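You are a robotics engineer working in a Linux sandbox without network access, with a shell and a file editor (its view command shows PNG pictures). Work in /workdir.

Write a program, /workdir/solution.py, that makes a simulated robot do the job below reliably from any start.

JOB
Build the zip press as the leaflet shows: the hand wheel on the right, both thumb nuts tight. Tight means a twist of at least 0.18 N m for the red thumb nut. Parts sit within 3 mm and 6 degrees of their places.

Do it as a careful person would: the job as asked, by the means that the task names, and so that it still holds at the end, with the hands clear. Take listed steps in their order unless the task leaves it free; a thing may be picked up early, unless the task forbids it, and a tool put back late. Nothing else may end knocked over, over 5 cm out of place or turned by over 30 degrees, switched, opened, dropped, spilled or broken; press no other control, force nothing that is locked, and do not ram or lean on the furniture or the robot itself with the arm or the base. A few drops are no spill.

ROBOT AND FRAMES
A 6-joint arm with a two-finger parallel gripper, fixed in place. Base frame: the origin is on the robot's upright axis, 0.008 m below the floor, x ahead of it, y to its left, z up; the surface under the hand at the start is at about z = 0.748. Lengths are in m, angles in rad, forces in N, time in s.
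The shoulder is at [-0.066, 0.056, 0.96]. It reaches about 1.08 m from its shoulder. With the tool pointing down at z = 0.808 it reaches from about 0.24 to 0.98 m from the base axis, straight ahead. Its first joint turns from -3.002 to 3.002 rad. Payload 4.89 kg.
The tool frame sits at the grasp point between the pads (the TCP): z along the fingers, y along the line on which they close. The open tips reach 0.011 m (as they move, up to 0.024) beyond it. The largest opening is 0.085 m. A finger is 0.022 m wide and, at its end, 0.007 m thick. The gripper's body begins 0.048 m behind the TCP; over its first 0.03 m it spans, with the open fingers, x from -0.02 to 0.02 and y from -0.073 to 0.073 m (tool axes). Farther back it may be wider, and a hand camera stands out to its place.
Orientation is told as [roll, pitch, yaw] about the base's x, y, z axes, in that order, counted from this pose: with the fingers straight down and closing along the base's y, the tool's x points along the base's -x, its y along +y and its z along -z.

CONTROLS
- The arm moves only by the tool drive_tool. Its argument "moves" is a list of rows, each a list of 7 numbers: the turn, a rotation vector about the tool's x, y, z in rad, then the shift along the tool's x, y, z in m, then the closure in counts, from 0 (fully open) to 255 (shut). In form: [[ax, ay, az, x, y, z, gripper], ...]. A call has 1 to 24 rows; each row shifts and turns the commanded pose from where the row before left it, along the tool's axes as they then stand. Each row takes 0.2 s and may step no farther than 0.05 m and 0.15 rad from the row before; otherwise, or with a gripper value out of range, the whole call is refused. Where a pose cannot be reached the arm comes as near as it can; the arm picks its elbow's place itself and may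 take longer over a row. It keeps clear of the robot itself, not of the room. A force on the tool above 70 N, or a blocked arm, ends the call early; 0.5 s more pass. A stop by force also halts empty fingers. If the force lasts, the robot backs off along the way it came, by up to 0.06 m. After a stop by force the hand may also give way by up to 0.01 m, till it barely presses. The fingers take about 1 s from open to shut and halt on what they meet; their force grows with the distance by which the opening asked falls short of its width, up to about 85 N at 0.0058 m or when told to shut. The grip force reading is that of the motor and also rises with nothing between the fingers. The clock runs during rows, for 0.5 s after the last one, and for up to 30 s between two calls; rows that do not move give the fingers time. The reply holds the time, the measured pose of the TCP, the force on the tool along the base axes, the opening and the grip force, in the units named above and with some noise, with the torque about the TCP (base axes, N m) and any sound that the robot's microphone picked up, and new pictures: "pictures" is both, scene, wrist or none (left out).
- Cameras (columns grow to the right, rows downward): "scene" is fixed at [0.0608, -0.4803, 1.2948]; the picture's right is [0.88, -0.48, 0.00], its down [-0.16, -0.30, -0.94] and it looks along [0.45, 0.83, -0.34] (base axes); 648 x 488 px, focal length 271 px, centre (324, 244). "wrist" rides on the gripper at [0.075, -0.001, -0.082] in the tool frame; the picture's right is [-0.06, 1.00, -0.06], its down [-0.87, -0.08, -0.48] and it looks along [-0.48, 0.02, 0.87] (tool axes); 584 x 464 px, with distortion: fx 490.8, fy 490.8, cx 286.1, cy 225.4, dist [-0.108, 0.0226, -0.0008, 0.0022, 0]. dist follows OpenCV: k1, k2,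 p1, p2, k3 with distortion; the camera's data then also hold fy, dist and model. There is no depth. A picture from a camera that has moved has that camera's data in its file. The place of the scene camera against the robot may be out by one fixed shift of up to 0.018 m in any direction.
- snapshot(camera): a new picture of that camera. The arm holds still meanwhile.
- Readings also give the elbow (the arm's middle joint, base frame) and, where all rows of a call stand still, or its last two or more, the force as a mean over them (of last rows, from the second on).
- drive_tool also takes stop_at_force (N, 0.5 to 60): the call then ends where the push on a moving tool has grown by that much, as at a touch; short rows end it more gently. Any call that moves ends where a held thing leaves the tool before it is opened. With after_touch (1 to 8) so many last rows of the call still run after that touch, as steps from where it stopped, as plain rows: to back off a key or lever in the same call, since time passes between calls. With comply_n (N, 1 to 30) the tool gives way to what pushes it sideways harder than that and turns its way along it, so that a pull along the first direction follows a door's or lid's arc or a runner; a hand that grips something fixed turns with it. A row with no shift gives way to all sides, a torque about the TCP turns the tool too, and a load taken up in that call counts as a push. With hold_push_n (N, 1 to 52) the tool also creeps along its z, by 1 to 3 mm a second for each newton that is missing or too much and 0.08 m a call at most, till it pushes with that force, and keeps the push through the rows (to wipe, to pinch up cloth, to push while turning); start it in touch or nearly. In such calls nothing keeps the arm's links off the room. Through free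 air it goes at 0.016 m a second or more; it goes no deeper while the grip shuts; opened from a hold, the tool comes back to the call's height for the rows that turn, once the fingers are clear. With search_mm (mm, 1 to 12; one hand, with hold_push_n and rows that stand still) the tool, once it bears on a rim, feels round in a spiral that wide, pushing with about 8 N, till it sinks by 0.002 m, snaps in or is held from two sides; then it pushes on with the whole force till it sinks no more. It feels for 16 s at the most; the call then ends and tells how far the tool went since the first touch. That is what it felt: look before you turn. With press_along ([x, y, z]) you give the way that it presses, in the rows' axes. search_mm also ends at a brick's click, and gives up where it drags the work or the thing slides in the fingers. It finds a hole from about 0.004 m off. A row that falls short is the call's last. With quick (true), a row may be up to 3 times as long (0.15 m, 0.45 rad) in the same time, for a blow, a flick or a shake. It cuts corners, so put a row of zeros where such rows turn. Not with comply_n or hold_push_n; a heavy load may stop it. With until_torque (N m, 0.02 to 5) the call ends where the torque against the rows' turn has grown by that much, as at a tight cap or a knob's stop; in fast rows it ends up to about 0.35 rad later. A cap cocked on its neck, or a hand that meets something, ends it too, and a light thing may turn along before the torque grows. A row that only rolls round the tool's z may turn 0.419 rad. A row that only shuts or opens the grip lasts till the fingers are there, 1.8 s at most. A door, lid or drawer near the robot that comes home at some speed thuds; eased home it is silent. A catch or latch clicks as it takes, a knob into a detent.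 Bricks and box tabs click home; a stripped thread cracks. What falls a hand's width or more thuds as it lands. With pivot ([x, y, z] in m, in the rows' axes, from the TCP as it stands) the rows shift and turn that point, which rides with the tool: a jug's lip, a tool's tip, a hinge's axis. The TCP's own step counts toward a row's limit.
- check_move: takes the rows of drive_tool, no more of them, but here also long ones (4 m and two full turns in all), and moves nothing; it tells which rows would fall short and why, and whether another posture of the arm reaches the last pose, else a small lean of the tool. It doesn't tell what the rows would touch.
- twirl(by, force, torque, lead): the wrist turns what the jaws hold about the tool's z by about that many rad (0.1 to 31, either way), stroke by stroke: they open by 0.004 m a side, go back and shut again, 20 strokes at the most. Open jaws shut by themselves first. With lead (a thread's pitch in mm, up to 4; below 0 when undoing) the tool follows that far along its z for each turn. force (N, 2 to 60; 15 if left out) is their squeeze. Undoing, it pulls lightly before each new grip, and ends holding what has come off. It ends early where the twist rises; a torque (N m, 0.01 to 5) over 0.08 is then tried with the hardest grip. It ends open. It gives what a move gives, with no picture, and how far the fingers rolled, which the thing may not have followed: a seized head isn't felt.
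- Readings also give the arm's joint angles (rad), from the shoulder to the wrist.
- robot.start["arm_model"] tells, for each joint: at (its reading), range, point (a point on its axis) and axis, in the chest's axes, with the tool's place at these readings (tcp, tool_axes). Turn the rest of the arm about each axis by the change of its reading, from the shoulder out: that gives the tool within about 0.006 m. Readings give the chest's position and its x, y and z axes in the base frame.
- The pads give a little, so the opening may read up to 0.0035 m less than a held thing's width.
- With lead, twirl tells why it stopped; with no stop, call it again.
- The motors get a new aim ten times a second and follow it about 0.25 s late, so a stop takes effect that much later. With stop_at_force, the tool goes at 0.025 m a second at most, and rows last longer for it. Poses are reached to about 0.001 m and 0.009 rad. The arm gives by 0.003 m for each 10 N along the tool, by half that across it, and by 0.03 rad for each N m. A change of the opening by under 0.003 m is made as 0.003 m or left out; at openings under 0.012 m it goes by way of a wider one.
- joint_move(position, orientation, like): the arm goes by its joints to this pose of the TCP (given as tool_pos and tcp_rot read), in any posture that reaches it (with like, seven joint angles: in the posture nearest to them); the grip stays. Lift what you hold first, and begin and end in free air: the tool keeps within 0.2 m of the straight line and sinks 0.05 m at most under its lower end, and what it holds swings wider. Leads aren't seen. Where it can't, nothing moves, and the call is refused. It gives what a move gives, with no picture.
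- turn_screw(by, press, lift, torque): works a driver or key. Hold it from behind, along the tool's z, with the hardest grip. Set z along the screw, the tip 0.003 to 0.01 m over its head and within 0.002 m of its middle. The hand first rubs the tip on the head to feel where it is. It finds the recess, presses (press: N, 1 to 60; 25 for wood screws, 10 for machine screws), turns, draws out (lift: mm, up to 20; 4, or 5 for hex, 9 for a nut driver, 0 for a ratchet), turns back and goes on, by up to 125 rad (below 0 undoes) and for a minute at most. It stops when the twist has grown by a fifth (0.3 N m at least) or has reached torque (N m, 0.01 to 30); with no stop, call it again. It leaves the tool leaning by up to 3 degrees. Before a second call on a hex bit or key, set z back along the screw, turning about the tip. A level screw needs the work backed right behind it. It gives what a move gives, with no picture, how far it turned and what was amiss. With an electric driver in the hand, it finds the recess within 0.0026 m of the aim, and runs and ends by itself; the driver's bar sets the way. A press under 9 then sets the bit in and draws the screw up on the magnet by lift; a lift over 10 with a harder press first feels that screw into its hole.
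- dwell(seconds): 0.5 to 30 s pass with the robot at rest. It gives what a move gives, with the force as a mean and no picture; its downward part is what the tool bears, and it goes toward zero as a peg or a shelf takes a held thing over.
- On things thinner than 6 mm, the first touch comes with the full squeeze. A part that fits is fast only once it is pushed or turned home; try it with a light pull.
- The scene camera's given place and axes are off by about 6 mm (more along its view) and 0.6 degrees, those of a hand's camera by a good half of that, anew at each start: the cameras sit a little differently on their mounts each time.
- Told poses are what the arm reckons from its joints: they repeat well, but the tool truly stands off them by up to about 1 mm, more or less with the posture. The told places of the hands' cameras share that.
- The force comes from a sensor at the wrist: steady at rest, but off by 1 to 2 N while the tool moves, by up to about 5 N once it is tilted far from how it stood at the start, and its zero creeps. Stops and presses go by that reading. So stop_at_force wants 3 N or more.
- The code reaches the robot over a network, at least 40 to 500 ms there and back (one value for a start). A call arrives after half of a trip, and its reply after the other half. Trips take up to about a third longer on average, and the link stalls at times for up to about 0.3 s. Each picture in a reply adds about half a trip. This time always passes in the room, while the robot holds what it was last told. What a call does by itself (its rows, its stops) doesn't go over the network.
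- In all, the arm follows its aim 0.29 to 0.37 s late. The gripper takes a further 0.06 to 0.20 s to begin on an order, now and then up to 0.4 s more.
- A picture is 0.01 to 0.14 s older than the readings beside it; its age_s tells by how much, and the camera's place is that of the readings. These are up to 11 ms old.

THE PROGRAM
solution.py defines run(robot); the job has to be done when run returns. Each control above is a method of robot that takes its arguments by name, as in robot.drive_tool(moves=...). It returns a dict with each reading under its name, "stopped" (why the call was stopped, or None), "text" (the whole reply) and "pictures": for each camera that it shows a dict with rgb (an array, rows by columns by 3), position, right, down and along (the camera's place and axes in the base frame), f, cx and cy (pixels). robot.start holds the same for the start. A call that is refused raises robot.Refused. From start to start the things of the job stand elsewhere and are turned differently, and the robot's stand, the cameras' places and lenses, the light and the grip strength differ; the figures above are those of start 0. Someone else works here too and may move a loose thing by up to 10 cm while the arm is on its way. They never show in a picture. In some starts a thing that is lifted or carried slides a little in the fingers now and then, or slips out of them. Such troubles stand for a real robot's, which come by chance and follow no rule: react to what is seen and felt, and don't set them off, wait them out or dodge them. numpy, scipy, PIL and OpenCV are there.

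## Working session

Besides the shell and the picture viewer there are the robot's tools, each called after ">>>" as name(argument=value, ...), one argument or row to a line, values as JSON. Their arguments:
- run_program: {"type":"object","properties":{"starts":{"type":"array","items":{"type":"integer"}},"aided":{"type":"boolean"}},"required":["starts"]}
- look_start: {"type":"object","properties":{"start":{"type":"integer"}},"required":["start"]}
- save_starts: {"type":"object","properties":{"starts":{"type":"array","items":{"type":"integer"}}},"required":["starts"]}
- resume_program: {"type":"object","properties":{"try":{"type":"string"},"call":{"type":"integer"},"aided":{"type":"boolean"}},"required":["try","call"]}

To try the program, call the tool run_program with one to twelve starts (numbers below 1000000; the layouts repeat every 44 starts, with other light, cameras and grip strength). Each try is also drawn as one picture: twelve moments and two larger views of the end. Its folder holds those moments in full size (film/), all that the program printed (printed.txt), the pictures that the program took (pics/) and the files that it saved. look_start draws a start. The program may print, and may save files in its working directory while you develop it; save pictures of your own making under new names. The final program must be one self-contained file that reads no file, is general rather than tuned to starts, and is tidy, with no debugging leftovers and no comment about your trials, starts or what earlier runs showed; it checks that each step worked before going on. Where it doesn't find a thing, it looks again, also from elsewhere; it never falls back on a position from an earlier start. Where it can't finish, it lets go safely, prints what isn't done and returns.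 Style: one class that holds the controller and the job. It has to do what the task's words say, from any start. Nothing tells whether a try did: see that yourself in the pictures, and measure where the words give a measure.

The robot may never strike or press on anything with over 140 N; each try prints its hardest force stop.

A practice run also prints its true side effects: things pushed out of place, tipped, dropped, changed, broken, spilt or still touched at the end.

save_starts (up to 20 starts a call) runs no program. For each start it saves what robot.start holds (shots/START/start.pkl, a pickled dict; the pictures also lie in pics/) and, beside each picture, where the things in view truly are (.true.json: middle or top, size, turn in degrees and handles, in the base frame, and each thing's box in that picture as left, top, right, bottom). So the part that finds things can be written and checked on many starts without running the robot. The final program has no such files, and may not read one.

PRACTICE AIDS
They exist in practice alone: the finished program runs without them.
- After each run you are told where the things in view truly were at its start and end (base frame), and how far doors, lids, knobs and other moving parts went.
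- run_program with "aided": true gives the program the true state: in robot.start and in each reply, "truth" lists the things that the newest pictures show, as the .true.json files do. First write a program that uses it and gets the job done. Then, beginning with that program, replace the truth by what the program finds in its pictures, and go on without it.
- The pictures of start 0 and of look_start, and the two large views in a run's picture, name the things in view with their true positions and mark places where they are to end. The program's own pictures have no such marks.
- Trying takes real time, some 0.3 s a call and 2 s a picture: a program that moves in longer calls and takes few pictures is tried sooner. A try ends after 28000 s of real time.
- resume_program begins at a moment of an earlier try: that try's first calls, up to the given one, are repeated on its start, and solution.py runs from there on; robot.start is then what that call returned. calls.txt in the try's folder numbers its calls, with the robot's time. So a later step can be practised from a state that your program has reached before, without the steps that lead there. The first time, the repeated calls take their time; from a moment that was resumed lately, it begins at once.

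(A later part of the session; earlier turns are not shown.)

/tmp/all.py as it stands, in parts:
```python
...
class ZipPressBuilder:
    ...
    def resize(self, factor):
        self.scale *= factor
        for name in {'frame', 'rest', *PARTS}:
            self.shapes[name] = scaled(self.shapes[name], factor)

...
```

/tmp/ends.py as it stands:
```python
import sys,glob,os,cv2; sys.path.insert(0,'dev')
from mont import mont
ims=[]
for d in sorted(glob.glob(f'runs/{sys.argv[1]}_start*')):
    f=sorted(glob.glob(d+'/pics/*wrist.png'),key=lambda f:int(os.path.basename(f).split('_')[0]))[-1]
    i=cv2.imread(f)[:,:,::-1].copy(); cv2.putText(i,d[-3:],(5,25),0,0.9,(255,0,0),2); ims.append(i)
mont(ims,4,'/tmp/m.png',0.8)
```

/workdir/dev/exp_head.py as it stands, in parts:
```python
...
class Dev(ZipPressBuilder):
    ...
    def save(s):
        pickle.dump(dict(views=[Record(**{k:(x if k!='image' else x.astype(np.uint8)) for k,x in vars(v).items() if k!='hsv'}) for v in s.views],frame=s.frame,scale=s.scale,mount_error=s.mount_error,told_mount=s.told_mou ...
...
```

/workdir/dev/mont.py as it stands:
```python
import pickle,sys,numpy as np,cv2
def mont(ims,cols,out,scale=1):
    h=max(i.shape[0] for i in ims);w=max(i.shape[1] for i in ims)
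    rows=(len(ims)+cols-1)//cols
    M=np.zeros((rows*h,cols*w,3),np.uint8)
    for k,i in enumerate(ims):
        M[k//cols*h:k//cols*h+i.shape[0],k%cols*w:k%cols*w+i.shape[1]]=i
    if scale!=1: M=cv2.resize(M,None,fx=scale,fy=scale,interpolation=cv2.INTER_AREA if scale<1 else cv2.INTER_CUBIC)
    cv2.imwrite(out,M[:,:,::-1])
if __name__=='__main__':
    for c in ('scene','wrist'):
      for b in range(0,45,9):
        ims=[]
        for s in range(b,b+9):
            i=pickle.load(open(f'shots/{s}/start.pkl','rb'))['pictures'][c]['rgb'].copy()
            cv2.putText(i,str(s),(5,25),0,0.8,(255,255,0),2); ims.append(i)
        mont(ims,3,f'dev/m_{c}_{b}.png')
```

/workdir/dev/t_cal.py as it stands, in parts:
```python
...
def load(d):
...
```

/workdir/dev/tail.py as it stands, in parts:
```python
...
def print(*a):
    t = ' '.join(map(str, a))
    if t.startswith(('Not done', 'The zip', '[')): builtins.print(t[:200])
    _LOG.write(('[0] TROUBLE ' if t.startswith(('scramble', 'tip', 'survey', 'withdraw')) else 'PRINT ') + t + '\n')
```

View /tmp/m.png

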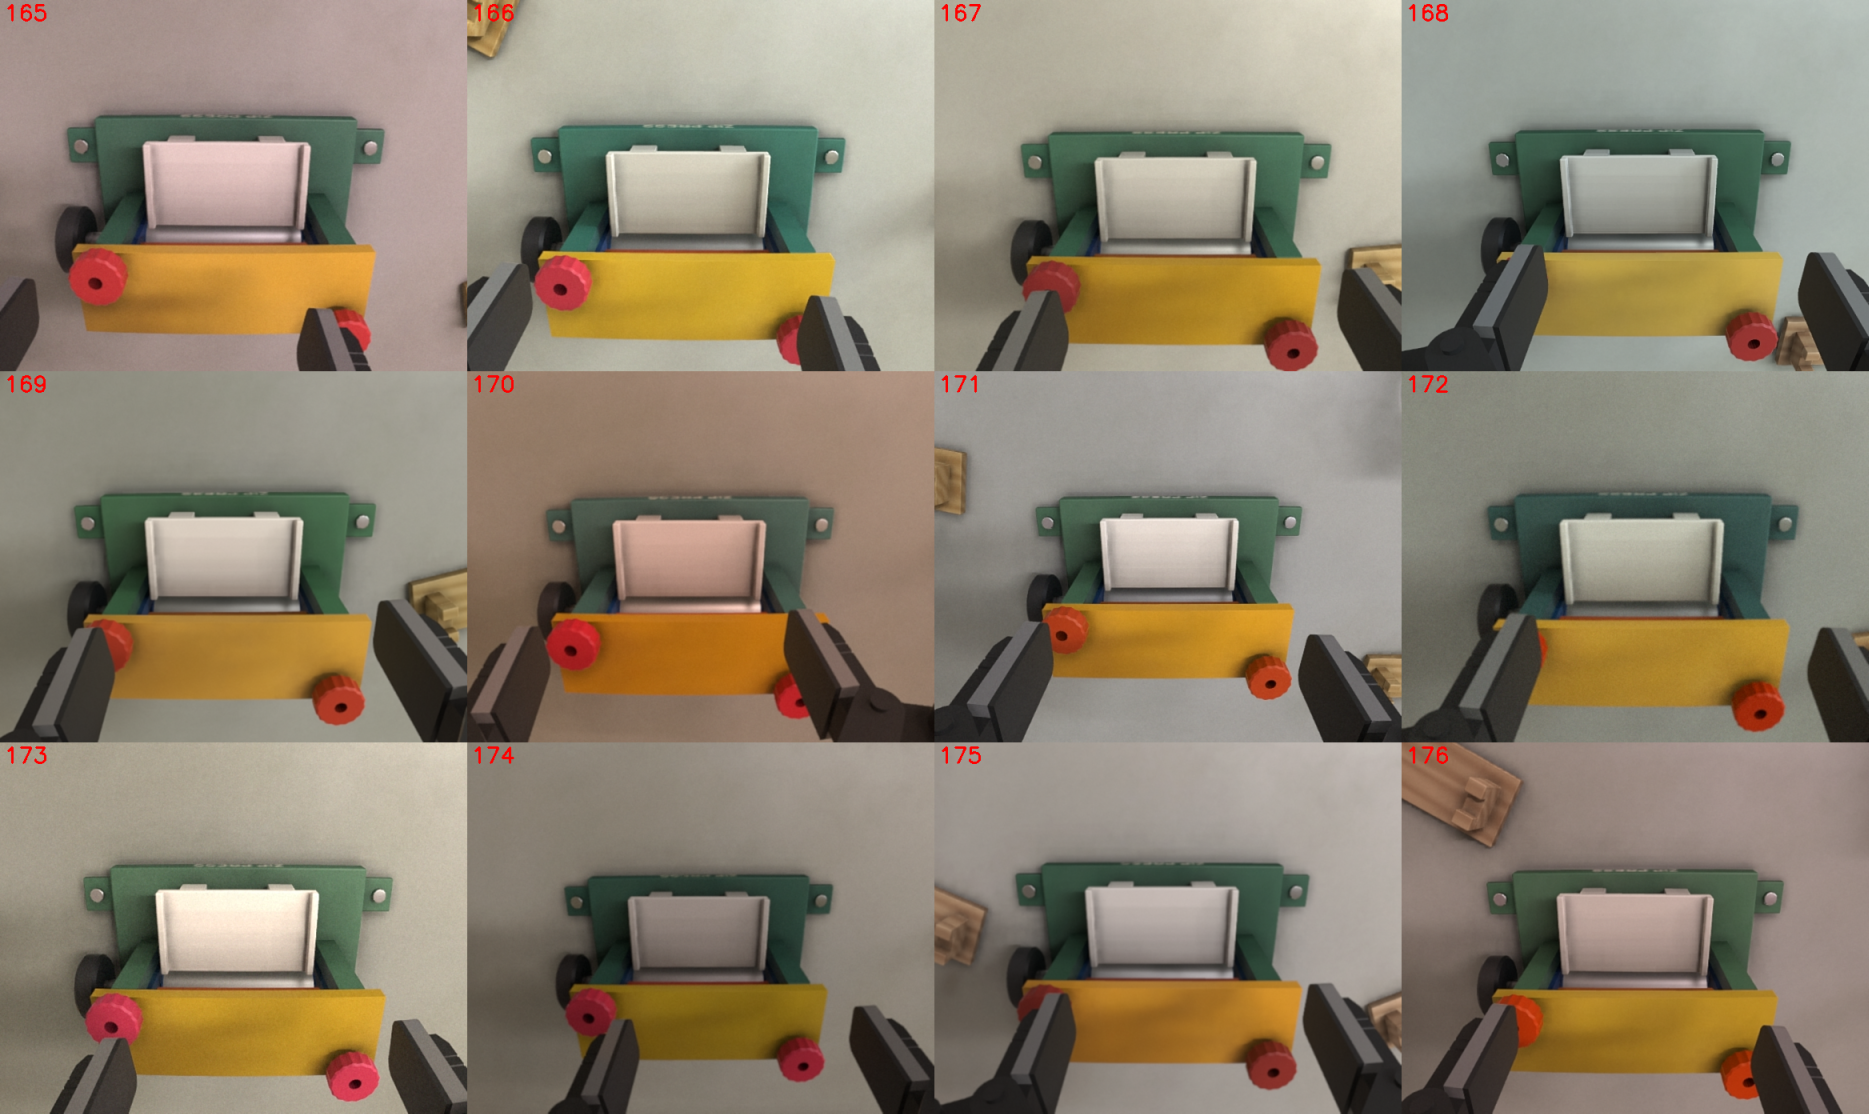

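```bash
cd /workdir && cmp solution.py old/final_v12.py && echo same && wc -l solution.py && python3 -m py_compile solution.py && echo ok && grep -nE "open\(|truth|imwrite|pickle|\.save|np\.load" solution.py | head; ls
```

```text
same
1614 solution.py
ok
__pycache__
dev
old
pics
runs
shots
solution.py
src
start0
```

>>> run_program(
  starts=[177,178,179,180,181,182,183,184,185,186,187,188],
)

```text
start 177: the program ran to its end; ended at 872 s after 238 calls; force stops 0; side effects: none; picture: runs/039_start177/film.png
truly, at the start (base frame, m): blue bearing block middle [0.384, 0.407, 0.745], turned 72.0 degrees; blue bearing block middle [0.545, 0.769, 0.745], turned 160.0 degrees; blue bearing block middle [0.325, 0.849, 0.745], turned 51.0 degrees; blue bearing block middle [0.241, 0.789, 0.745], turned 95.0 degrees; silver drive roller middle [0.777, 0.275, 0.76], turned -54.0 degrees; orange rubber roller middle [0.416, 0.611, 0.76], turned -79.0 degrees; yellow bridge plate middle [0.503, 0.194, 0.74], turned -36.0 degrees; white feed shelf middle [0.706, 0.431, 0.751], turned 78.0 degrees; red thumb nut middle [0.519, 0.702, 0.738], turned -174.0 degrees; red thumb nut middle [0.434, 0.832, 0.738], turned -94.0 degrees; tumbler middle [0.245, 0.497, 0.777], turned -89.0 degrees
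truly, at the end (base frame, m): blue bearing block middle [0.526, 0.519, 0.757], turned 133.0 degrees; blue bearing block middle [0.605, 0.434, 0.757], turned 133.0 degrees; silver drive roller middle [0.574, 0.467, 0.765], turned -47.0 degrees; yellow bridge plate middle [0.566, 0.477, 0.81], turned -48.0 degrees; white feed shelf middle [0.535, 0.448, 0.763], turned 133.0 degrees; red thumb nut middle [0.539, 0.531, 0.827], turned 69.0 degrees; red thumb nut middle [0.592, 0.423, 0.827], turned 142.0 degrees; wooden roller rest middle [0.417, 0.612, 0.747], turned -79.0 degrees; tumbler middle [0.245, 0.497, 0.777], turned -89.0 degrees; wooden roller rest middle [0.768, 0.285, 0.747], turned -54.0 degrees; leaflet middle [0.804, 0.662, 0.858], turned -56.0 degrees
The zip press is built.

start 178: the program ran to its end; ended at 876 s after 237 calls; force stops 0; side effects: none; picture: runs/039_start178/film.png
truly, at the start (base frame, m): blue bearing block middle [0.679, 0.292, 0.759], turned 45.0 degrees; blue bearing block middle [0.394, 0.36, 0.759], turned 4.0 degrees; blue bearing block middle [0.423, 0.463, 0.759], turned 116.0 degrees; blue bearing block middle [0.287, 0.627, 0.759], turned 117.0 degrees; silver drive roller middle [0.784, 0.141, 0.775], turned -35.0 degrees; orange rubber roller middle [0.332, 0.531, 0.775], turned -18.0 degrees; yellow bridge plate middle [0.83, 0.259, 0.754], turned -93.0 degrees; white feed shelf middle [0.654, 0.449, 0.766], turned 17.0 degrees; red thumb nut middle [0.536, 0.492, 0.753], turned -16.0 degrees; red thumb nut middle [0.488, 0.61, 0.753], turned 96.0 degrees; wooden roller rest middle [0.332, 0.532, 0.761], turned -18.0 degrees
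truly, at the end (base frame, m): blue bearing block middle [0.532, 0.389, 0.771], turned 133.0 degrees; blue bearing block middle [0.612, 0.305, 0.771], turned -47.0 degrees; silver drive roller middle [0.581, 0.337, 0.779], turned -46.0 degrees; yellow bridge plate middle [0.572, 0.347, 0.824], turned 134.0 degrees; white feed shelf middle [0.541, 0.318, 0.777], turned -46.0 degrees; red thumb nut middle [0.544, 0.4, 0.841], turned 102.0 degrees; red thumb nut middle [0.6, 0.293, 0.841], turned 175.0 degrees; wooden roller rest middle [0.773, 0.148, 0.761], turned -35.0 degrees; wooden roller rest middle [0.332, 0.532, 0.761], turned -18.0 degrees; leaflet middle [0.793, 0.582, 0.868], turned -45.0 degrees
The zip press is built.

start 179: the program ran to its end; ended at 931 s after 235 calls; force stops 0; side effects: none; picture: runs/039_start179/film.png
truly, at the start (base frame, m): blue bearing block middle [0.71, 0.438, 0.747], turned 66.0 degrees; blue bearing block middle [0.556, 0.78, 0.747], turned 121.0 degrees; blue bearing block middle [0.379, 0.563, 0.747], turned -71.0 degrees; blue bearing block middle [0.434, 0.469, 0.747], turned -13.0 degrees; silver drive roller middle [0.779, 0.311, 0.762], turned -48.0 degrees; orange rubber roller middle [0.457, 0.614, 0.762], turned -57.0 degrees; yellow bridge plate middle [0.611, 0.184, 0.742], turned -73.0 degrees; white feed shelf middle [0.567, 0.554, 0.753], turned 46.0 degrees; red thumb nut middle [0.575, 0.684, 0.74], turned 72.0 degrees; red thumb nut middle [0.436, 0.761, 0.74], turned -157.0 degrees; tumbler middle [0.336, 0.344, 0.779], turned 94.0 degrees; wooden roller rest middle [0.458, 0.614, 0.749], turned -57.0 degrees
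truly, at the end (base frame, m): blue bearing block middle [0.592, 0.439, 0.758], turned 134.0 degrees; blue bearing block middle [0.67, 0.357, 0.786], turned 134.0 degrees; blue bearing block middle [0.593, 0.439, 0.786], turned -46.0 degrees; blue bearing block middle [0.67, 0.358, 0.758], turned -47.0 degrees; silver drive roller middle [0.641, 0.389, 0.766], turned -46.0 degrees; yellow bridge plate middle [0.632, 0.398, 0.81], turned -46.0 degrees; white feed shelf middle [0.601, 0.37, 0.764], turned 134.0 degrees; red thumb nut middle [0.604, 0.45, 0.826], turned 50.0 degrees; red thumb nut middle [0.658, 0.346, 0.826], turned 172.0 degrees; wooden roller rest middle [0.77, 0.32, 0.749], turned -48.0 degrees; tumbler middle [0.336, 0.344, 0.779], turned 94.0 degrees; wooden roller rest middle [0.458, 0.614, 0.749], turned -57.0 degrees; leaflet middle [0.894, 0.598, 0.86], turned -35.0 degrees
The zip press is built.

start 180: the program ran to its end; ended at 1270 s after 388 calls; force stops 0; side effects: none; picture: runs/039_start180/film.png
truly, at the start (base frame, m): blue bearing block middle [0.742, 0.517, 0.763], turned 44.0 degrees; blue bearing block middle [0.312, 0.529, 0.763], turned -100.0 degrees; blue bearing block middle [0.405, 0.433, 0.763], turned 158.0 degrees; blue bearing block middle [0.565, 0.56, 0.763], turned -33.0 degrees; silver drive roller middle [0.825, 0.262, 0.778], turned -74.0 degrees; orange rubber roller middle [0.44, 0.616, 0.778], turned -80.0 degrees; yellow bridge plate middle [0.538, 0.185, 0.758], turned -50.0 degrees; white feed shelf middle [0.516, 0.326, 0.769], turned 157.0 degrees; red thumb nut middle [0.696, 0.609, 0.756], turned -3.0 degrees; red thumb nut middle [0.631, 0.595, 0.756], turned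 110.0 degrees; tumbler middle [0.275, 0.349, 0.794], turned -79.0 degrees
truly, at the end (base frame, m): blue bearing block middle [0.6, 0.482, 0.774], turned 133.0 degrees; blue bearing block middle [0.68, 0.396, 0.774], turned -47.0 degrees; silver drive roller middle [0.65, 0.429, 0.783], turned -47.0 degrees; yellow bridge plate middle [0.641, 0.438, 0.828], turned -47.0 degrees; white feed shelf middle [0.609, 0.41, 0.781], turned 133.0 degrees; red thumb nut middle [0.667, 0.385, 0.845], turned 51.0 degrees; red thumb nut middle [0.612, 0.493, 0.845], turned 177.0 degrees; wooden roller rest middle [0.44, 0.617, 0.765], turned -79.0 degrees; wooden roller rest middle [0.87, 0.285, 0.765], turned -91.0 degrees; tumbler middle [0.275, 0.349, 0.794], turned -79.0 degrees; leaflet middle [0.927, 0.645, 0.881], turned -44.0 degrees
drive roller: the drive roller isn't in the fingers
bridge plate: the bridge plate isn't in the fingers
bridge plate: a move ended early (stopped in row 12: the force on the tool changed by as much as was asked; the commanded pose now lies on the row's line, as far along as the tool got)
bridge plate: the bridge plate can't be taken as it lies
right thumb nut: the thumb nut has shifted too far in the fingers
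feed shelf: the feed shelf isn't in the fingers
feed shelf: the feed shelf isn't in the fingers
The zip press is built.

start 181: the program ran to its end; ended at 874 s after 237 calls; force stops 0; side effects: none; picture: runs/039_start181/film.png
truly, at the start (base frame, m): blue bearing block middle [0.83, -0.246, 0.76], turned -87.0 degrees; blue bearing block middle [0.76, 0.238, 0.76], turned 79.0 degrees; blue bearing block middle [0.519, 0.098, 0.76], turned 112.0 degrees; blue bearing block middle [0.499, 0.291, 0.76], turned -150.0 degrees; silver drive roller middle [0.492, -0.322, 0.775], turned -52.0 degrees; orange rubber roller middle [0.662, 0.071, 0.775], turned -107.0 degrees; yellow bridge plate middle [0.743, -0.232, 0.755], turned 106.0 degrees; white feed shelf middle [0.722, -0.536, 0.766], turned 68.0 degrees; red thumb nut middle [0.741, 0.095, 0.753], turned 2.0 degrees; red thumb nut middle [0.746, 0.178, 0.753], turned -125.0 degrees; wooden roller rest middle [0.483, -0.312, 0.762], turned -52.0 degrees
truly, at the end (base frame, m): blue bearing block middle [0.664, -0.1, 0.772], turned -89.0 degrees; blue bearing block middle [0.666, -0.215, 0.772], turned 91.0 degrees; blue bearing block middle [0.666, -0.215, 0.8], turned -89.0 degrees; silver drive roller middle [0.665, -0.171, 0.78], turned -89.0 degrees; orange rubber roller middle [0.665, -0.157, 0.809], turned 91.0 degrees; yellow bridge plate middle [0.665, -0.157, 0.825], turned 91.0 degrees; white feed shelf middle [0.623, -0.158, 0.778], turned 91.0 degrees; red thumb nut middle [0.681, -0.099, 0.842], turned 161.0 degrees; red thumb nut middle [0.649, -0.215, 0.842], turned 47.0 degrees; wooden roller rest middle [0.663, 0.071, 0.762], turned -107.0 degrees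; wooden roller rest middle [0.483, -0.312, 0.762], turned -52.0 degrees; leaflet middle [0.995, -0.144, 0.875], turned -92.0 degrees
The zip press is built.

start 182: the program ran to its end; ended at 897 s after 253 calls; force stops 0; side effects: none; picture: runs/039_start182/film.png
truly, at the start (base frame, m): blue bearing block middle [0.674, 0.506, 0.748], turned -173.0 degrees; blue bearing block middle [0.473, 0.288, 0.748], turned 6.0 degrees; blue bearing block middle [0.609, 0.724, 0.748], turned -155.0 degrees; blue bearing block middle [0.625, 0.561, 0.748], turned 116.0 degrees; silver drive roller middle [0.807, 0.066, 0.764], turned -38.0 degrees; orange rubber roller middle [0.394, 0.603, 0.764], turned -87.0 degrees; yellow bridge plate middle [0.728, 0.409, 0.743], turned 160.0 degrees; white feed shelf middle [0.867, 0.306, 0.755], turned 82.0 degrees; red thumb nut middle [0.537, 0.606, 0.742], turned 88.0 degrees; red thumb nut middle [0.578, 0.653, 0.742], turned 28.0 degrees; tumbler middle [0.434, 0.15, 0.78], turned 115.0 degrees; wooden roller rest middle [0.796, 0.075, 0.75], turned -38.0 degrees
truly, at the end (base frame, m): blue bearing block middle [0.611, 0.407, 0.76], turned 128.0 degrees; blue bearing block middle [0.684, 0.316, 0.76], turned -52.0 degrees; blue bearing block middle [0.684, 0.316, 0.789], turned 129.0 degrees; blue bearing block middle [0.611, 0.407, 0.789], turned 129.0 degrees; silver drive roller middle [0.656, 0.351, 0.769], turned -51.0 degrees; yellow bridge plate middle [0.648, 0.361, 0.814], turned -51.0 degrees; white feed shelf middle [0.614, 0.335, 0.766], turned 129.0 degrees; red thumb nut middle [0.624, 0.417, 0.831], turned 77.0 degrees; red thumb nut middle [0.67, 0.305, 0.831],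 turned 61.0 degrees; tumbler middle [0.434, 0.15, 0.78], turned 115.0 degrees; wooden roller rest middle [0.797, 0.075, 0.75], turned -38.0 degrees; leaflet middle [0.922, 0.586, 0.864], turned -49.0 degrees; wooden roller rest middle [0.395, 0.603, 0.75], turned -87.0 degrees
right thumb nut: the fingers didn't get a proper hold of the thumb nut
The zip press is built.

start 183: the program ran to its end; ended at 948 s after 301 calls; force stops 0; side effects: none; picture: runs/039_start183/film.png
truly, at the start (base frame, m): blue bearing block middle [0.403, 0.444, 0.765], turned -151.0 degrees; blue bearing block middle [0.495, 0.511, 0.765], turned 155.0 degrees; blue bearing block middle [0.335, 0.597, 0.765], turned -40.0 degrees; blue bearing block middle [0.664, 0.575, 0.765], turned -176.0 degrees; silver drive roller middle [0.619, 0.124, 0.78], turned -12.0 degrees; orange rubber roller middle [0.418, 0.6, 0.78], turned -64.0 degrees; yellow bridge plate middle [0.864, 0.331, 0.759], turned 126.0 degrees; white feed shelf middle [0.564, 0.558, 0.771], turned 44.0 degrees; red thumb nut middle [0.454, 0.697, 0.758], turned -75.0 degrees; red thumb nut middle [0.295, 0.704, 0.758], turned 8.0 degrees; wooden roller rest middle [0.605, 0.126, 0.767], turned -12.0 degrees
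truly, at the end (base frame, m): blue bearing block middle [0.617, 0.375, 0.777], turned 131.0 degrees; blue bearing block middle [0.538, 0.465, 0.777], turned 131.0 degrees; blue bearing block middle [0.616, 0.375, 0.806], turned -49.0 degrees; blue bearing block middle [0.538, 0.465, 0.806], turned 131.0 degrees; silver drive roller middle [0.587, 0.41, 0.785], turned -49.0 degrees; yellow bridge plate middle [0.577, 0.42, 0.832], turned 132.0 degrees; white feed shelf middle [0.545, 0.391, 0.783], turned 131.0 degrees; red thumb nut middle [0.551, 0.476, 0.849], turned -23.0 degrees; red thumb nut middle [0.604, 0.364, 0.849], turned 67.0 degrees; wooden roller rest middle [0.418, 0.6, 0.767], turned -64.0 degrees; wooden roller rest middle [0.605, 0.127, 0.767], turned -12.0 degrees; tumbler middle [0.23, 0.41, 0.796], turned 37.0 degrees; leaflet middle [0.763, 0.739, 0.874], turned -51.0 degrees
left thumb nut: the thumb nut has shifted too far in the fingers
The zip press is built.

start 184: the program ran to its end; ended at 852 s after 258 calls; force stops 0; side effects: none; picture: runs/039_start184/film.png
truly, at the start (base frame, m): blue bearing block middle [0.137, 0.71, 0.748], turned -141.0 degrees; blue bearing block middle [0.305, 0.469, 0.748], turned 101.0 degrees; blue bearing block middle [0.483, 0.693, 0.748], turned 56.0 degrees; silver drive roller middle [0.62, 0.365, 0.763], turned -17.0 degrees; orange rubber roller middle [0.421, 0.644, 0.763], turned -69.0 degrees; yellow bridge plate middle [0.627, 0.52, 0.743], turned -35.0 degrees; white feed shelf middle [0.512, 0.272, 0.754], turned -24.0 degrees; red thumb nut middle [0.236, 0.457, 0.741], turned -61.0 degrees; red thumb nut middle [0.275, 0.701, 0.741], turned -20.0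 degrees
truly, at the end (base frame, m): blue bearing block middle [0.418, 0.525, 0.788], turned 140.0 degrees; blue bearing block middle [0.419, 0.525, 0.759], turned 140.0 degrees; blue bearing block middle [0.506, 0.451, 0.788], turned 140.0 degrees; blue bearing block middle [0.507, 0.452, 0.759], turned 140.0 degrees; silver drive roller middle [0.473, 0.48, 0.768], turned -40.0 degrees; orange rubber roller middle [0.462, 0.488, 0.796], turned 140.0 degrees; yellow bridge plate middle [0.463, 0.489, 0.812], turned -40.0 degrees; white feed shelf middle [0.436, 0.456, 0.765], turned -40.0 degrees; red thumb nut middle [0.429, 0.538, 0.829], turned 37.0 degrees; red thumb nut middle [0.495, 0.439, 0.829], turned 70.0 degrees; wooden roller rest middle [0.421, 0.644, 0.75], turned -69.0 degrees; wooden roller rest middle [0.607, 0.367, 0.75], turned -17.0 degrees; leaflet middle [0.732, 0.7, 0.875], turned -40.0 degrees
upper left bearing block: the bearing block is no longer where it was
The zip press is built.

start 185: the program ran to its end; ended at 795 s after 263 calls; force stops 0; side effects: none; picture: runs/039_start185/film.png
truly, at the start (base frame, m): blue bearing block middle [0.41, 0.455, 0.761], turned 13.0 degrees; blue bearing block middle [0.665, 0.476, 0.761], turned -99.0 degrees; blue bearing block middle [0.618, 0.53, 0.761], turned -22.0 degrees; blue bearing block middle [0.491, 0.662, 0.761], turned -56.0 degrees; silver drive roller middle [0.806, 0.1, 0.777], turned -48.0 degrees; orange rubber roller middle [0.455, 0.579, 0.777], turned -52.0 degrees; yellow bridge plate middle [0.798, 0.323, 0.756], turned 80.0 degrees; white feed shelf middle [0.967, 0.213, 0.767], turned 58.0 degrees; red thumb nut middle [0.626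, 0.601, 0.754], turned -45.0 degrees; red thumb nut middle [0.573, 0.736, 0.754], turned 97.0 degrees; tumbler middle [0.351, 0.276, 0.792], turned -121.0 degrees
truly, at the end (base frame, m): blue bearing block middle [0.624, 0.43, 0.802], turned -47.0 degrees; blue bearing block middle [0.623, 0.431, 0.773], turned -47.0 degrees; blue bearing block middle [0.705, 0.345, 0.773], turned -47.0 degrees; silver drive roller middle [0.674, 0.378, 0.781], turned -47.0 degrees; yellow bridge plate middle [0.664, 0.388, 0.827], turned -47.0 degrees; white feed shelf middle [0.633, 0.358, 0.779], turned 133.0 degrees; red thumb nut middle [0.636, 0.442, 0.844], turned 5.0 degrees; red thumb nut middle [0.692, 0.333, 0.844], turned 107.0 degrees; tumbler middle [0.351, 0.276, 0.792], turned -121.0 degrees; wooden roller rest middle [0.455, 0.58, 0.763], turned -52.0 degrees; wooden roller rest middle [0.798, 0.11, 0.763], turned -48.0 degrees; leaflet middle [0.92, 0.563, 0.871], turned -34.0 degrees
bridge plate: the bridge plate is no longer where it was
The zip press is built.

start 186: the program ran to its end; ended at 1071 s after 312 calls; force stops 0; side effects: none; picture: runs/039_start186/film.png
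truly, at the start (base frame, m): blue bearing block middle [0.67, 0.237, 0.759], turned 173.0 degrees; blue bearing block middle [0.499, 0.46, 0.759], turned 9.0 degrees; blue bearing block middle [0.306, 0.671, 0.759], turned 165.0 degrees; blue bearing block middle [0.46, 0.543, 0.759], turned 78.0 degrees; silver drive roller middle [0.726, 0.072, 0.775], turned -60.0 degrees; orange rubber roller middle [0.304, 0.478, 0.775], turned -28.0 degrees; yellow bridge plate middle [0.83, 0.255, 0.754], turned -41.0 degrees; white feed shelf middle [0.469, 0.061, 0.766], turned -114.0 degrees; red thumb nut middle [0.627, 0.392, 0.753], turned 80.0 degrees; red thumb nut middle [0.408, 0.598, 0.753], turned -105.0 degrees; wooden roller rest middle [0.303, 0.477, 0.761], turned -28.0 degrees; tumbler middle [0.23, 0.334, 0.791], turned -75.0 degrees
truly, at the end (base frame, m): blue bearing block middle [0.518, 0.36, 0.771], turned 132.0 degrees; blue bearing block middle [0.596, 0.272, 0.771], turned -48.0 degrees; silver drive roller middle [0.566, 0.305, 0.78], turned -49.0 degrees; orange rubber roller middle [0.556, 0.314, 0.809], turned -48.0 degrees; yellow bridge plate middle [0.556, 0.315, 0.825], turned -49.0 degrees; white feed shelf middle [0.525, 0.287, 0.777], turned -49.0 degrees; red thumb nut middle [0.53, 0.371, 0.842], turned -176.0 degrees; red thumb nut middle [0.583, 0.26, 0.842], turned 37.0 degrees; tumbler middle [0.23, 0.334, 0.791], turned -75.0 degrees; wooden roller rest middle [0.719, 0.084, 0.761], turned -60.0 degrees; wooden roller rest middle [0.303, 0.477, 0.761], turned -28.0 degrees; leaflet middle [0.745, 0.591, 0.888], turned -44.0 degrees
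feed shelf: the feed shelf isn't in the fingers
The zip press is built.

start 187: the program ran to its end; ended at 912 s after 254 calls; force stops 0; side effects: none; picture: runs/039_start187/film.png
truly, at the start (base frame, m): blue bearing block middle [0.601, 0.385, 0.758], turned 99.0 degrees; blue bearing block middle [0.487, 0.222, 0.758], turned 23.0 degrees; blue bearing block middle [0.167, 0.437, 0.758], turned 78.0 degrees; blue bearing block middle [0.599, 0.568, 0.758], turned -117.0 degrees; silver drive roller middle [0.688, 0.027, 0.773], turned -48.0 degrees; orange rubber roller middle [0.309, 0.44, 0.773], turned -80.0 degrees; yellow bridge plate middle [0.905, 0.164, 0.753], turned 117.0 degrees; white feed shelf middle [0.752, 0.248, 0.764], turned 6.0 degrees; red thumb nut middle [0.686, 0.395, 0.751], turned -56.0 degrees; red thumb nut middle [0.556, 0.463, 0.751], turned -122.0 degrees; wooden roller rest middle [0.31, 0.44, 0.76], turned -80.0 degrees
truly, at the end (base frame, m): blue bearing block middle [0.554, 0.343, 0.769], turned 134.0 degrees; blue bearing block middle [0.634, 0.26, 0.769], turned 134.0 degrees; blue bearing block middle [0.555, 0.343, 0.798], turned -46.0 degrees; silver drive roller middle [0.603, 0.293, 0.778], turned -46.0 degrees; yellow bridge plate middle [0.594, 0.302, 0.822], turned -46.0 degrees; white feed shelf middle [0.564, 0.273, 0.776], turned -47.0 degrees; red thumb nut middle [0.566, 0.354, 0.839], turned 164.0 degrees; red thumb nut middle [0.621, 0.248, 0.839], turned 26.0 degrees; tumbler middle [0.48, 0.045, 0.79], turned -59.0 degrees; wooden roller rest middle [0.679, 0.036, 0.76], turned -48.0 degrees; wooden roller rest middle [0.31, 0.44, 0.76], turned -80.0 degrees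; leaflet middle [0.782, 0.574, 0.879], turned -46.0 degrees
lower left bearing block: the fingers didn't get a proper hold of the bearing block
The zip press is built.

start 188: the program ran to its end; ended at 911 s after 261 calls; force stops 0; side effects: none; picture: runs/039_start188/film.png
truly, at the start (base frame, m): blue bearing block middle [0.232, 0.735, 0.762], turned 21.0 degrees; blue bearing block middle [0.149, 0.568, 0.762], turned 84.0 degrees; blue bearing block middle [0.447, 0.617, 0.762], turned -170.0 degrees; blue bearing block middle [0.097, 0.747, 0.762], turned 113.0 degrees; silver drive roller middle [0.651, 0.35, 0.778], turned -41.0 degrees; orange rubber roller middle [0.266, 0.591, 0.778], turned -50.0 degrees; yellow bridge plate middle [0.522, 0.288, 0.757], turned 124.0 degrees; white feed shelf middle [0.591, 0.559, 0.769], turned 22.0 degrees; red thumb nut middle [0.285, 0.724, 0.756], turned -128.0 degrees; red thumb nut middle [0.513, 0.834, 0.756], turned -69.0 degrees; tumbler middle [0.648, 0.1, 0.794], turned 18.0 degrees
truly, at the end (base frame, m): blue bearing block middle [0.515, 0.481, 0.774], turned -39.0 degrees; blue bearing block middle [0.424, 0.554, 0.803], turned 141.0 degrees; blue bearing block middle [0.424, 0.554, 0.774], turned 141.0 degrees; silver drive roller middle [0.48, 0.509, 0.783], turned -39.0 degrees; yellow bridge plate middle [0.47, 0.517, 0.828], turned 141.0 degrees; white feed shelf middle [0.443, 0.484, 0.78], turned -38.0 degrees; red thumb nut middle [0.435, 0.567, 0.845], turned -93.0 degrees; red thumb nut middle [0.504, 0.467, 0.845], turned -35.0 degrees; wooden roller rest middle [0.265, 0.591, 0.764], turned -50.0 degrees; wooden roller rest middle [0.641, 0.359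, 0.764], turned -41.0 degrees; leaflet middle [0.714, 0.697, 0.871], turned -51.0 degrees
lower right bearing block: the bearing block is no longer where it was
The zip press is built.
```

```bash
cd /workdir && python3 /tmp/ends.py 039; ls runs/039_start180 runs/039_start180/film; cat runs/039_start180/printed.txt; ls runs/039_start180/pics | wc -l; sed -n 1,140p runs/039_start180/calls.txt | cut -c1-220
```

```text
runs/039_start180:
calls.txt
film
film.png
pics
printed.txt
solution.py

runs/039_start180/film:
00_0s.png
01_26s.png
02_87s.png
03_116s.png
04_177s.png
05_251s.png
06_355s.png
07_443s.png
08_618s.png
09_842s.png
10_1143s.png
11_1270s.png
drive roller: the drive roller isn't in the fingers
bridge plate: the bridge plate isn't in the fingers
bridge plate: a move ended early (stopped in row 12: the force on the tool changed by as much as was asked; the commanded pose now lies on the row's line, as far along as the tool got)
bridge plate: the bridge plate can't be taken as it lies
right thumb nut: the thumb nut has shifted too far in the fingers
feed shelf: the feed shelf isn't in the fingers
feed shelf: the feed shelf isn't in the fingers
The zip press is built.
248
1 0.2 s snapshot
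2 3.8 s drive_tool
3 4.0 s snapshot
4 11.2 s drive_tool
5 11.4 s snapshot
6 13.5 s drive_tool
7 13.7 s snapshot
8 15.8 s drive_tool
9 15.9 s snapshot
10 18.6 s drive_tool
11 18.7 s snapshot
12 20.8 s drive_tool
13 20.9 s snapshot
14 23.0 s drive_tool
15 23.2 s snapshot
16 25.9 s drive_tool
17 26.0 s snapshot
18 28.1 s drive_tool
19 28.3 s snapshot
20 30.3 s drive_tool
21 30.5 s snapshot
22 33.4 s drive_tool
23 33.5 s snapshot
24 35.8 s drive_tool
25 35.9 s snapshot
26 38.4 s drive_tool
27 38.6 s snapshot
28 47.4 s drive_tool
29 47.5 s snapshot
30 51.6 s drive_tool
31 51.8 s snapshot
32 55.3 s drive_tool
33 55.5 s snapshot
34 59.0 s drive_tool
35 59.1 s snapshot
36 62.6 s drive_tool
37 62.8 s snapshot
38 87.0 s drive_tool
39 90.4 s drive_tool
40 90.6 s snapshot
41 94.0 s drive_tool
42 94.2 s snapshot
43 97.3 s drive_tool
44 98.8 s drive_tool
45 99.1 s snapshot
46 101.4 s drive_tool
47 108.6 s drive_tool
48 108.7 s snapshot
49 110.7 s drive_tool
50 112.3 s drive_tool
51 114.2 s drive_tool
52 115.5 s drive_tool
53 115.7 s snapshot
54 117.8 s drive_tool
55 119.3 s drive_tool
56 124.9 s drive_tool
57 126.6 s drive_tool
58 127.8 s drive_tool
59 129.5 s drive_tool
60 132.4 s drive_tool
61 132.5 s snapshot
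62 135.2 s drive_tool
63 135.4 s snapshot
64 139.1 s drive_tool
65 139.3 s snapshot
66 142.6 s drive_tool
67 143.9 s drive_tool
68 144.1 s snapshot
69 146.8 s drive_tool
70 155.0 s drive_tool
71 155.2 s snapshot
72 157.2 s drive_tool
73 158.8 s drive_tool
74 164.3 s drive_tool
75 165.5 s drive_tool
76 167.2 s drive_tool
77 169.0 s drive_tool
78 172.1 s drive_tool
79 172.2 s snapshot
80 176.8 s drive_tool
81 176.9 s snapshot
82 180.8 s drive_tool
83 181.0 s snapshot
84 184.0 s drive_tool
85 185.8 s drive_tool
86 185.9 s snapshot
87 188.2 s drive_tool
88 193.7 s drive_tool
89 196.1 s drive_tool
90 199.1 s drive_tool
91 199.3 s snapshot
92 203.4 s drive_tool
93 203.5 s snapshot
94 207.6 s drive_tool
95 207.8 s snapshot
96 215.7 s drive_tool
97 217.2 s drive_tool
98 217.4 s snapshot
99 221.4 s drive_tool
100 221.6 s snapshot
101 225.5 s drive_tool
102 225.7 s snapshot
103 250.6 s drive_tool
104 252.8 s drive_tool
105 253.0 s snapshot
106 257.0 s drive_tool
107 257.2 s snapshot
108 260.3 s drive_tool
109 262.3 s drive_tool
110 262.4 s snapshot
111 265.0 s drive_tool
112 273.5 s drive_tool
113 273.6 s snapshot
114 275.9 s drive_tool
115 279.7 s drive_tool
116 281.9 s drive_tool
117 283.5 s drive_tool
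118 285.3 s drive_tool
119 287.1 s drive_tool
120 287.3 s snapshot
121 291.8 s drive_tool
122 291.9 s snapshot
123 295.6 s drive_tool
124 295.8 s snapshot
125 298.8 s drive_tool
126 300.2 s drive_tool
127 300.4 s snapshot
128 302.7 s drive_tool
129 309.5 s drive_tool
130 309.9 s snapshot
131 312.2 s drive_tool
132 313.8 s drive_tool
133 315.6 s drive_tool
134 316.9 s drive_tool
135 317.1 s snapshot
136 319.4 s drive_tool
137 321.0 s drive_tool
138 324.9 s drive_tool
139 327.1 s drive_tool
140 328.9 s drive_tool
```

View /workdir/runs/039_start180/film.png

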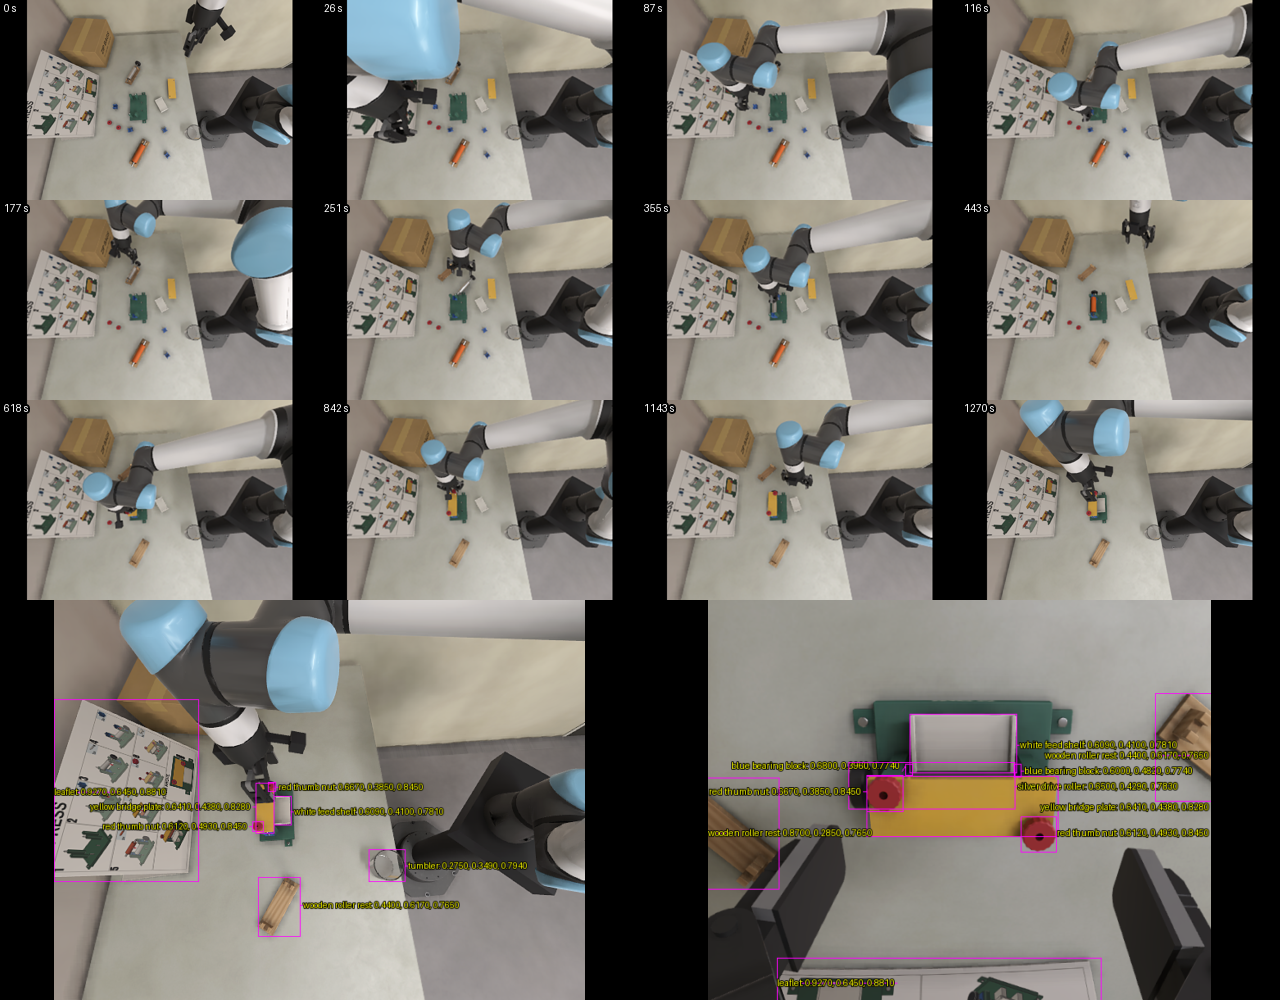

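```bash
cd /workdir && python3 - <<'E'
import glob,json,re
from PIL import Image, ImageDraw
d='runs/039_start180'
calls=[l.split() for l in open(d+'/calls.txt')]
snaps=[c for c in calls if c[3]=='snapshot']
fs=sorted(glob.glob(d+'/pics/*.png'))
print(len(snaps),len(fs)); print(fs[:6])
off=len(fs)-len(snaps)
sel=[(fs[i+off],s) for i,s in enumerate(snaps) if 170<float(s[1])<275]
W,H=438,348
m=Image.new('RGB',(W*4,H*((len(sel)+3)//4)))
for i,(f,s) in enumerate(sel):
    im=Image.open(f).convert('RGB').resize((W,H)); ImageDraw.Draw(im).text((4,4),f.split('/')[-1]+' call '+s[0]+' t '+s[1],fill=(255,0,0))
    m.paste(im,((i%4)*W,(i//4)*H))
    j=json.load(open(f[:-4]+'.json')); print(f,s[:2],j.get('position'))
m.save('/tmp/s180.png')
E
```

```text
122 124
['runs/039_start180/pics/000_scene.png', 'runs/039_start180/pics/000_wrist.png', 'runs/039_start180/pics/001_scene.png', 'runs/039_start180/pics/003_wrist.png', 'runs/039_start180/pics/006_wrist.png', 'runs/039_start180/pics/008_wrist.png']
runs/039_start180/pics/097_wrist.png ['79', '172.2'] [0.681, 0.3924, 1.0013]
runs/039_start180/pics/100_wrist.png ['81', '176.9'] [0.8024, 0.3351, 1.0147]
runs/039_start180/pics/102_wrist.png ['83', '181.0'] [0.8006, 0.3468, 0.9314]
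runs/039_start180/pics/105_wrist.png ['86', '185.9'] [0.801, 0.3466, 0.8772]
runs/039_start180/pics/112_wrist.png ['91', '199.3'] [0.6331, 0.5121, 1.115]
runs/039_start180/pics/114_wrist.png ['93', '203.5'] [0.6929, 0.3051, 1.1656]
runs/039_start180/pics/116_wrist.png ['95', '207.8'] [0.8208, 0.1358, 1.1155]
runs/039_start180/pics/120_wrist.png ['98', '217.4'] [0.6132, 0.387, 1.0021]
runs/039_start180/pics/122_wrist.png ['100', '221.6'] [0.69, 0.2697, 1.0402]
runs/039_start180/pics/124_wrist.png ['102', '225.7'] [0.7257, 0.1382, 1.0026]
runs/039_start180/pics/128_wrist.png ['105', '253.0'] [0.6887, 0.361, 1.0037]
runs/039_start180/pics/130_wrist.png ['107', '257.2'] [0.6893, 0.3715, 0.9195]
runs/039_start180/pics/133_wrist.png ['110', '262.4'] [0.6896, 0.3716, 0.8646]
runs/039_start180/pics/137_wrist.png ['113', '273.6'] [0.5916, 0.489, 0.9742]
```

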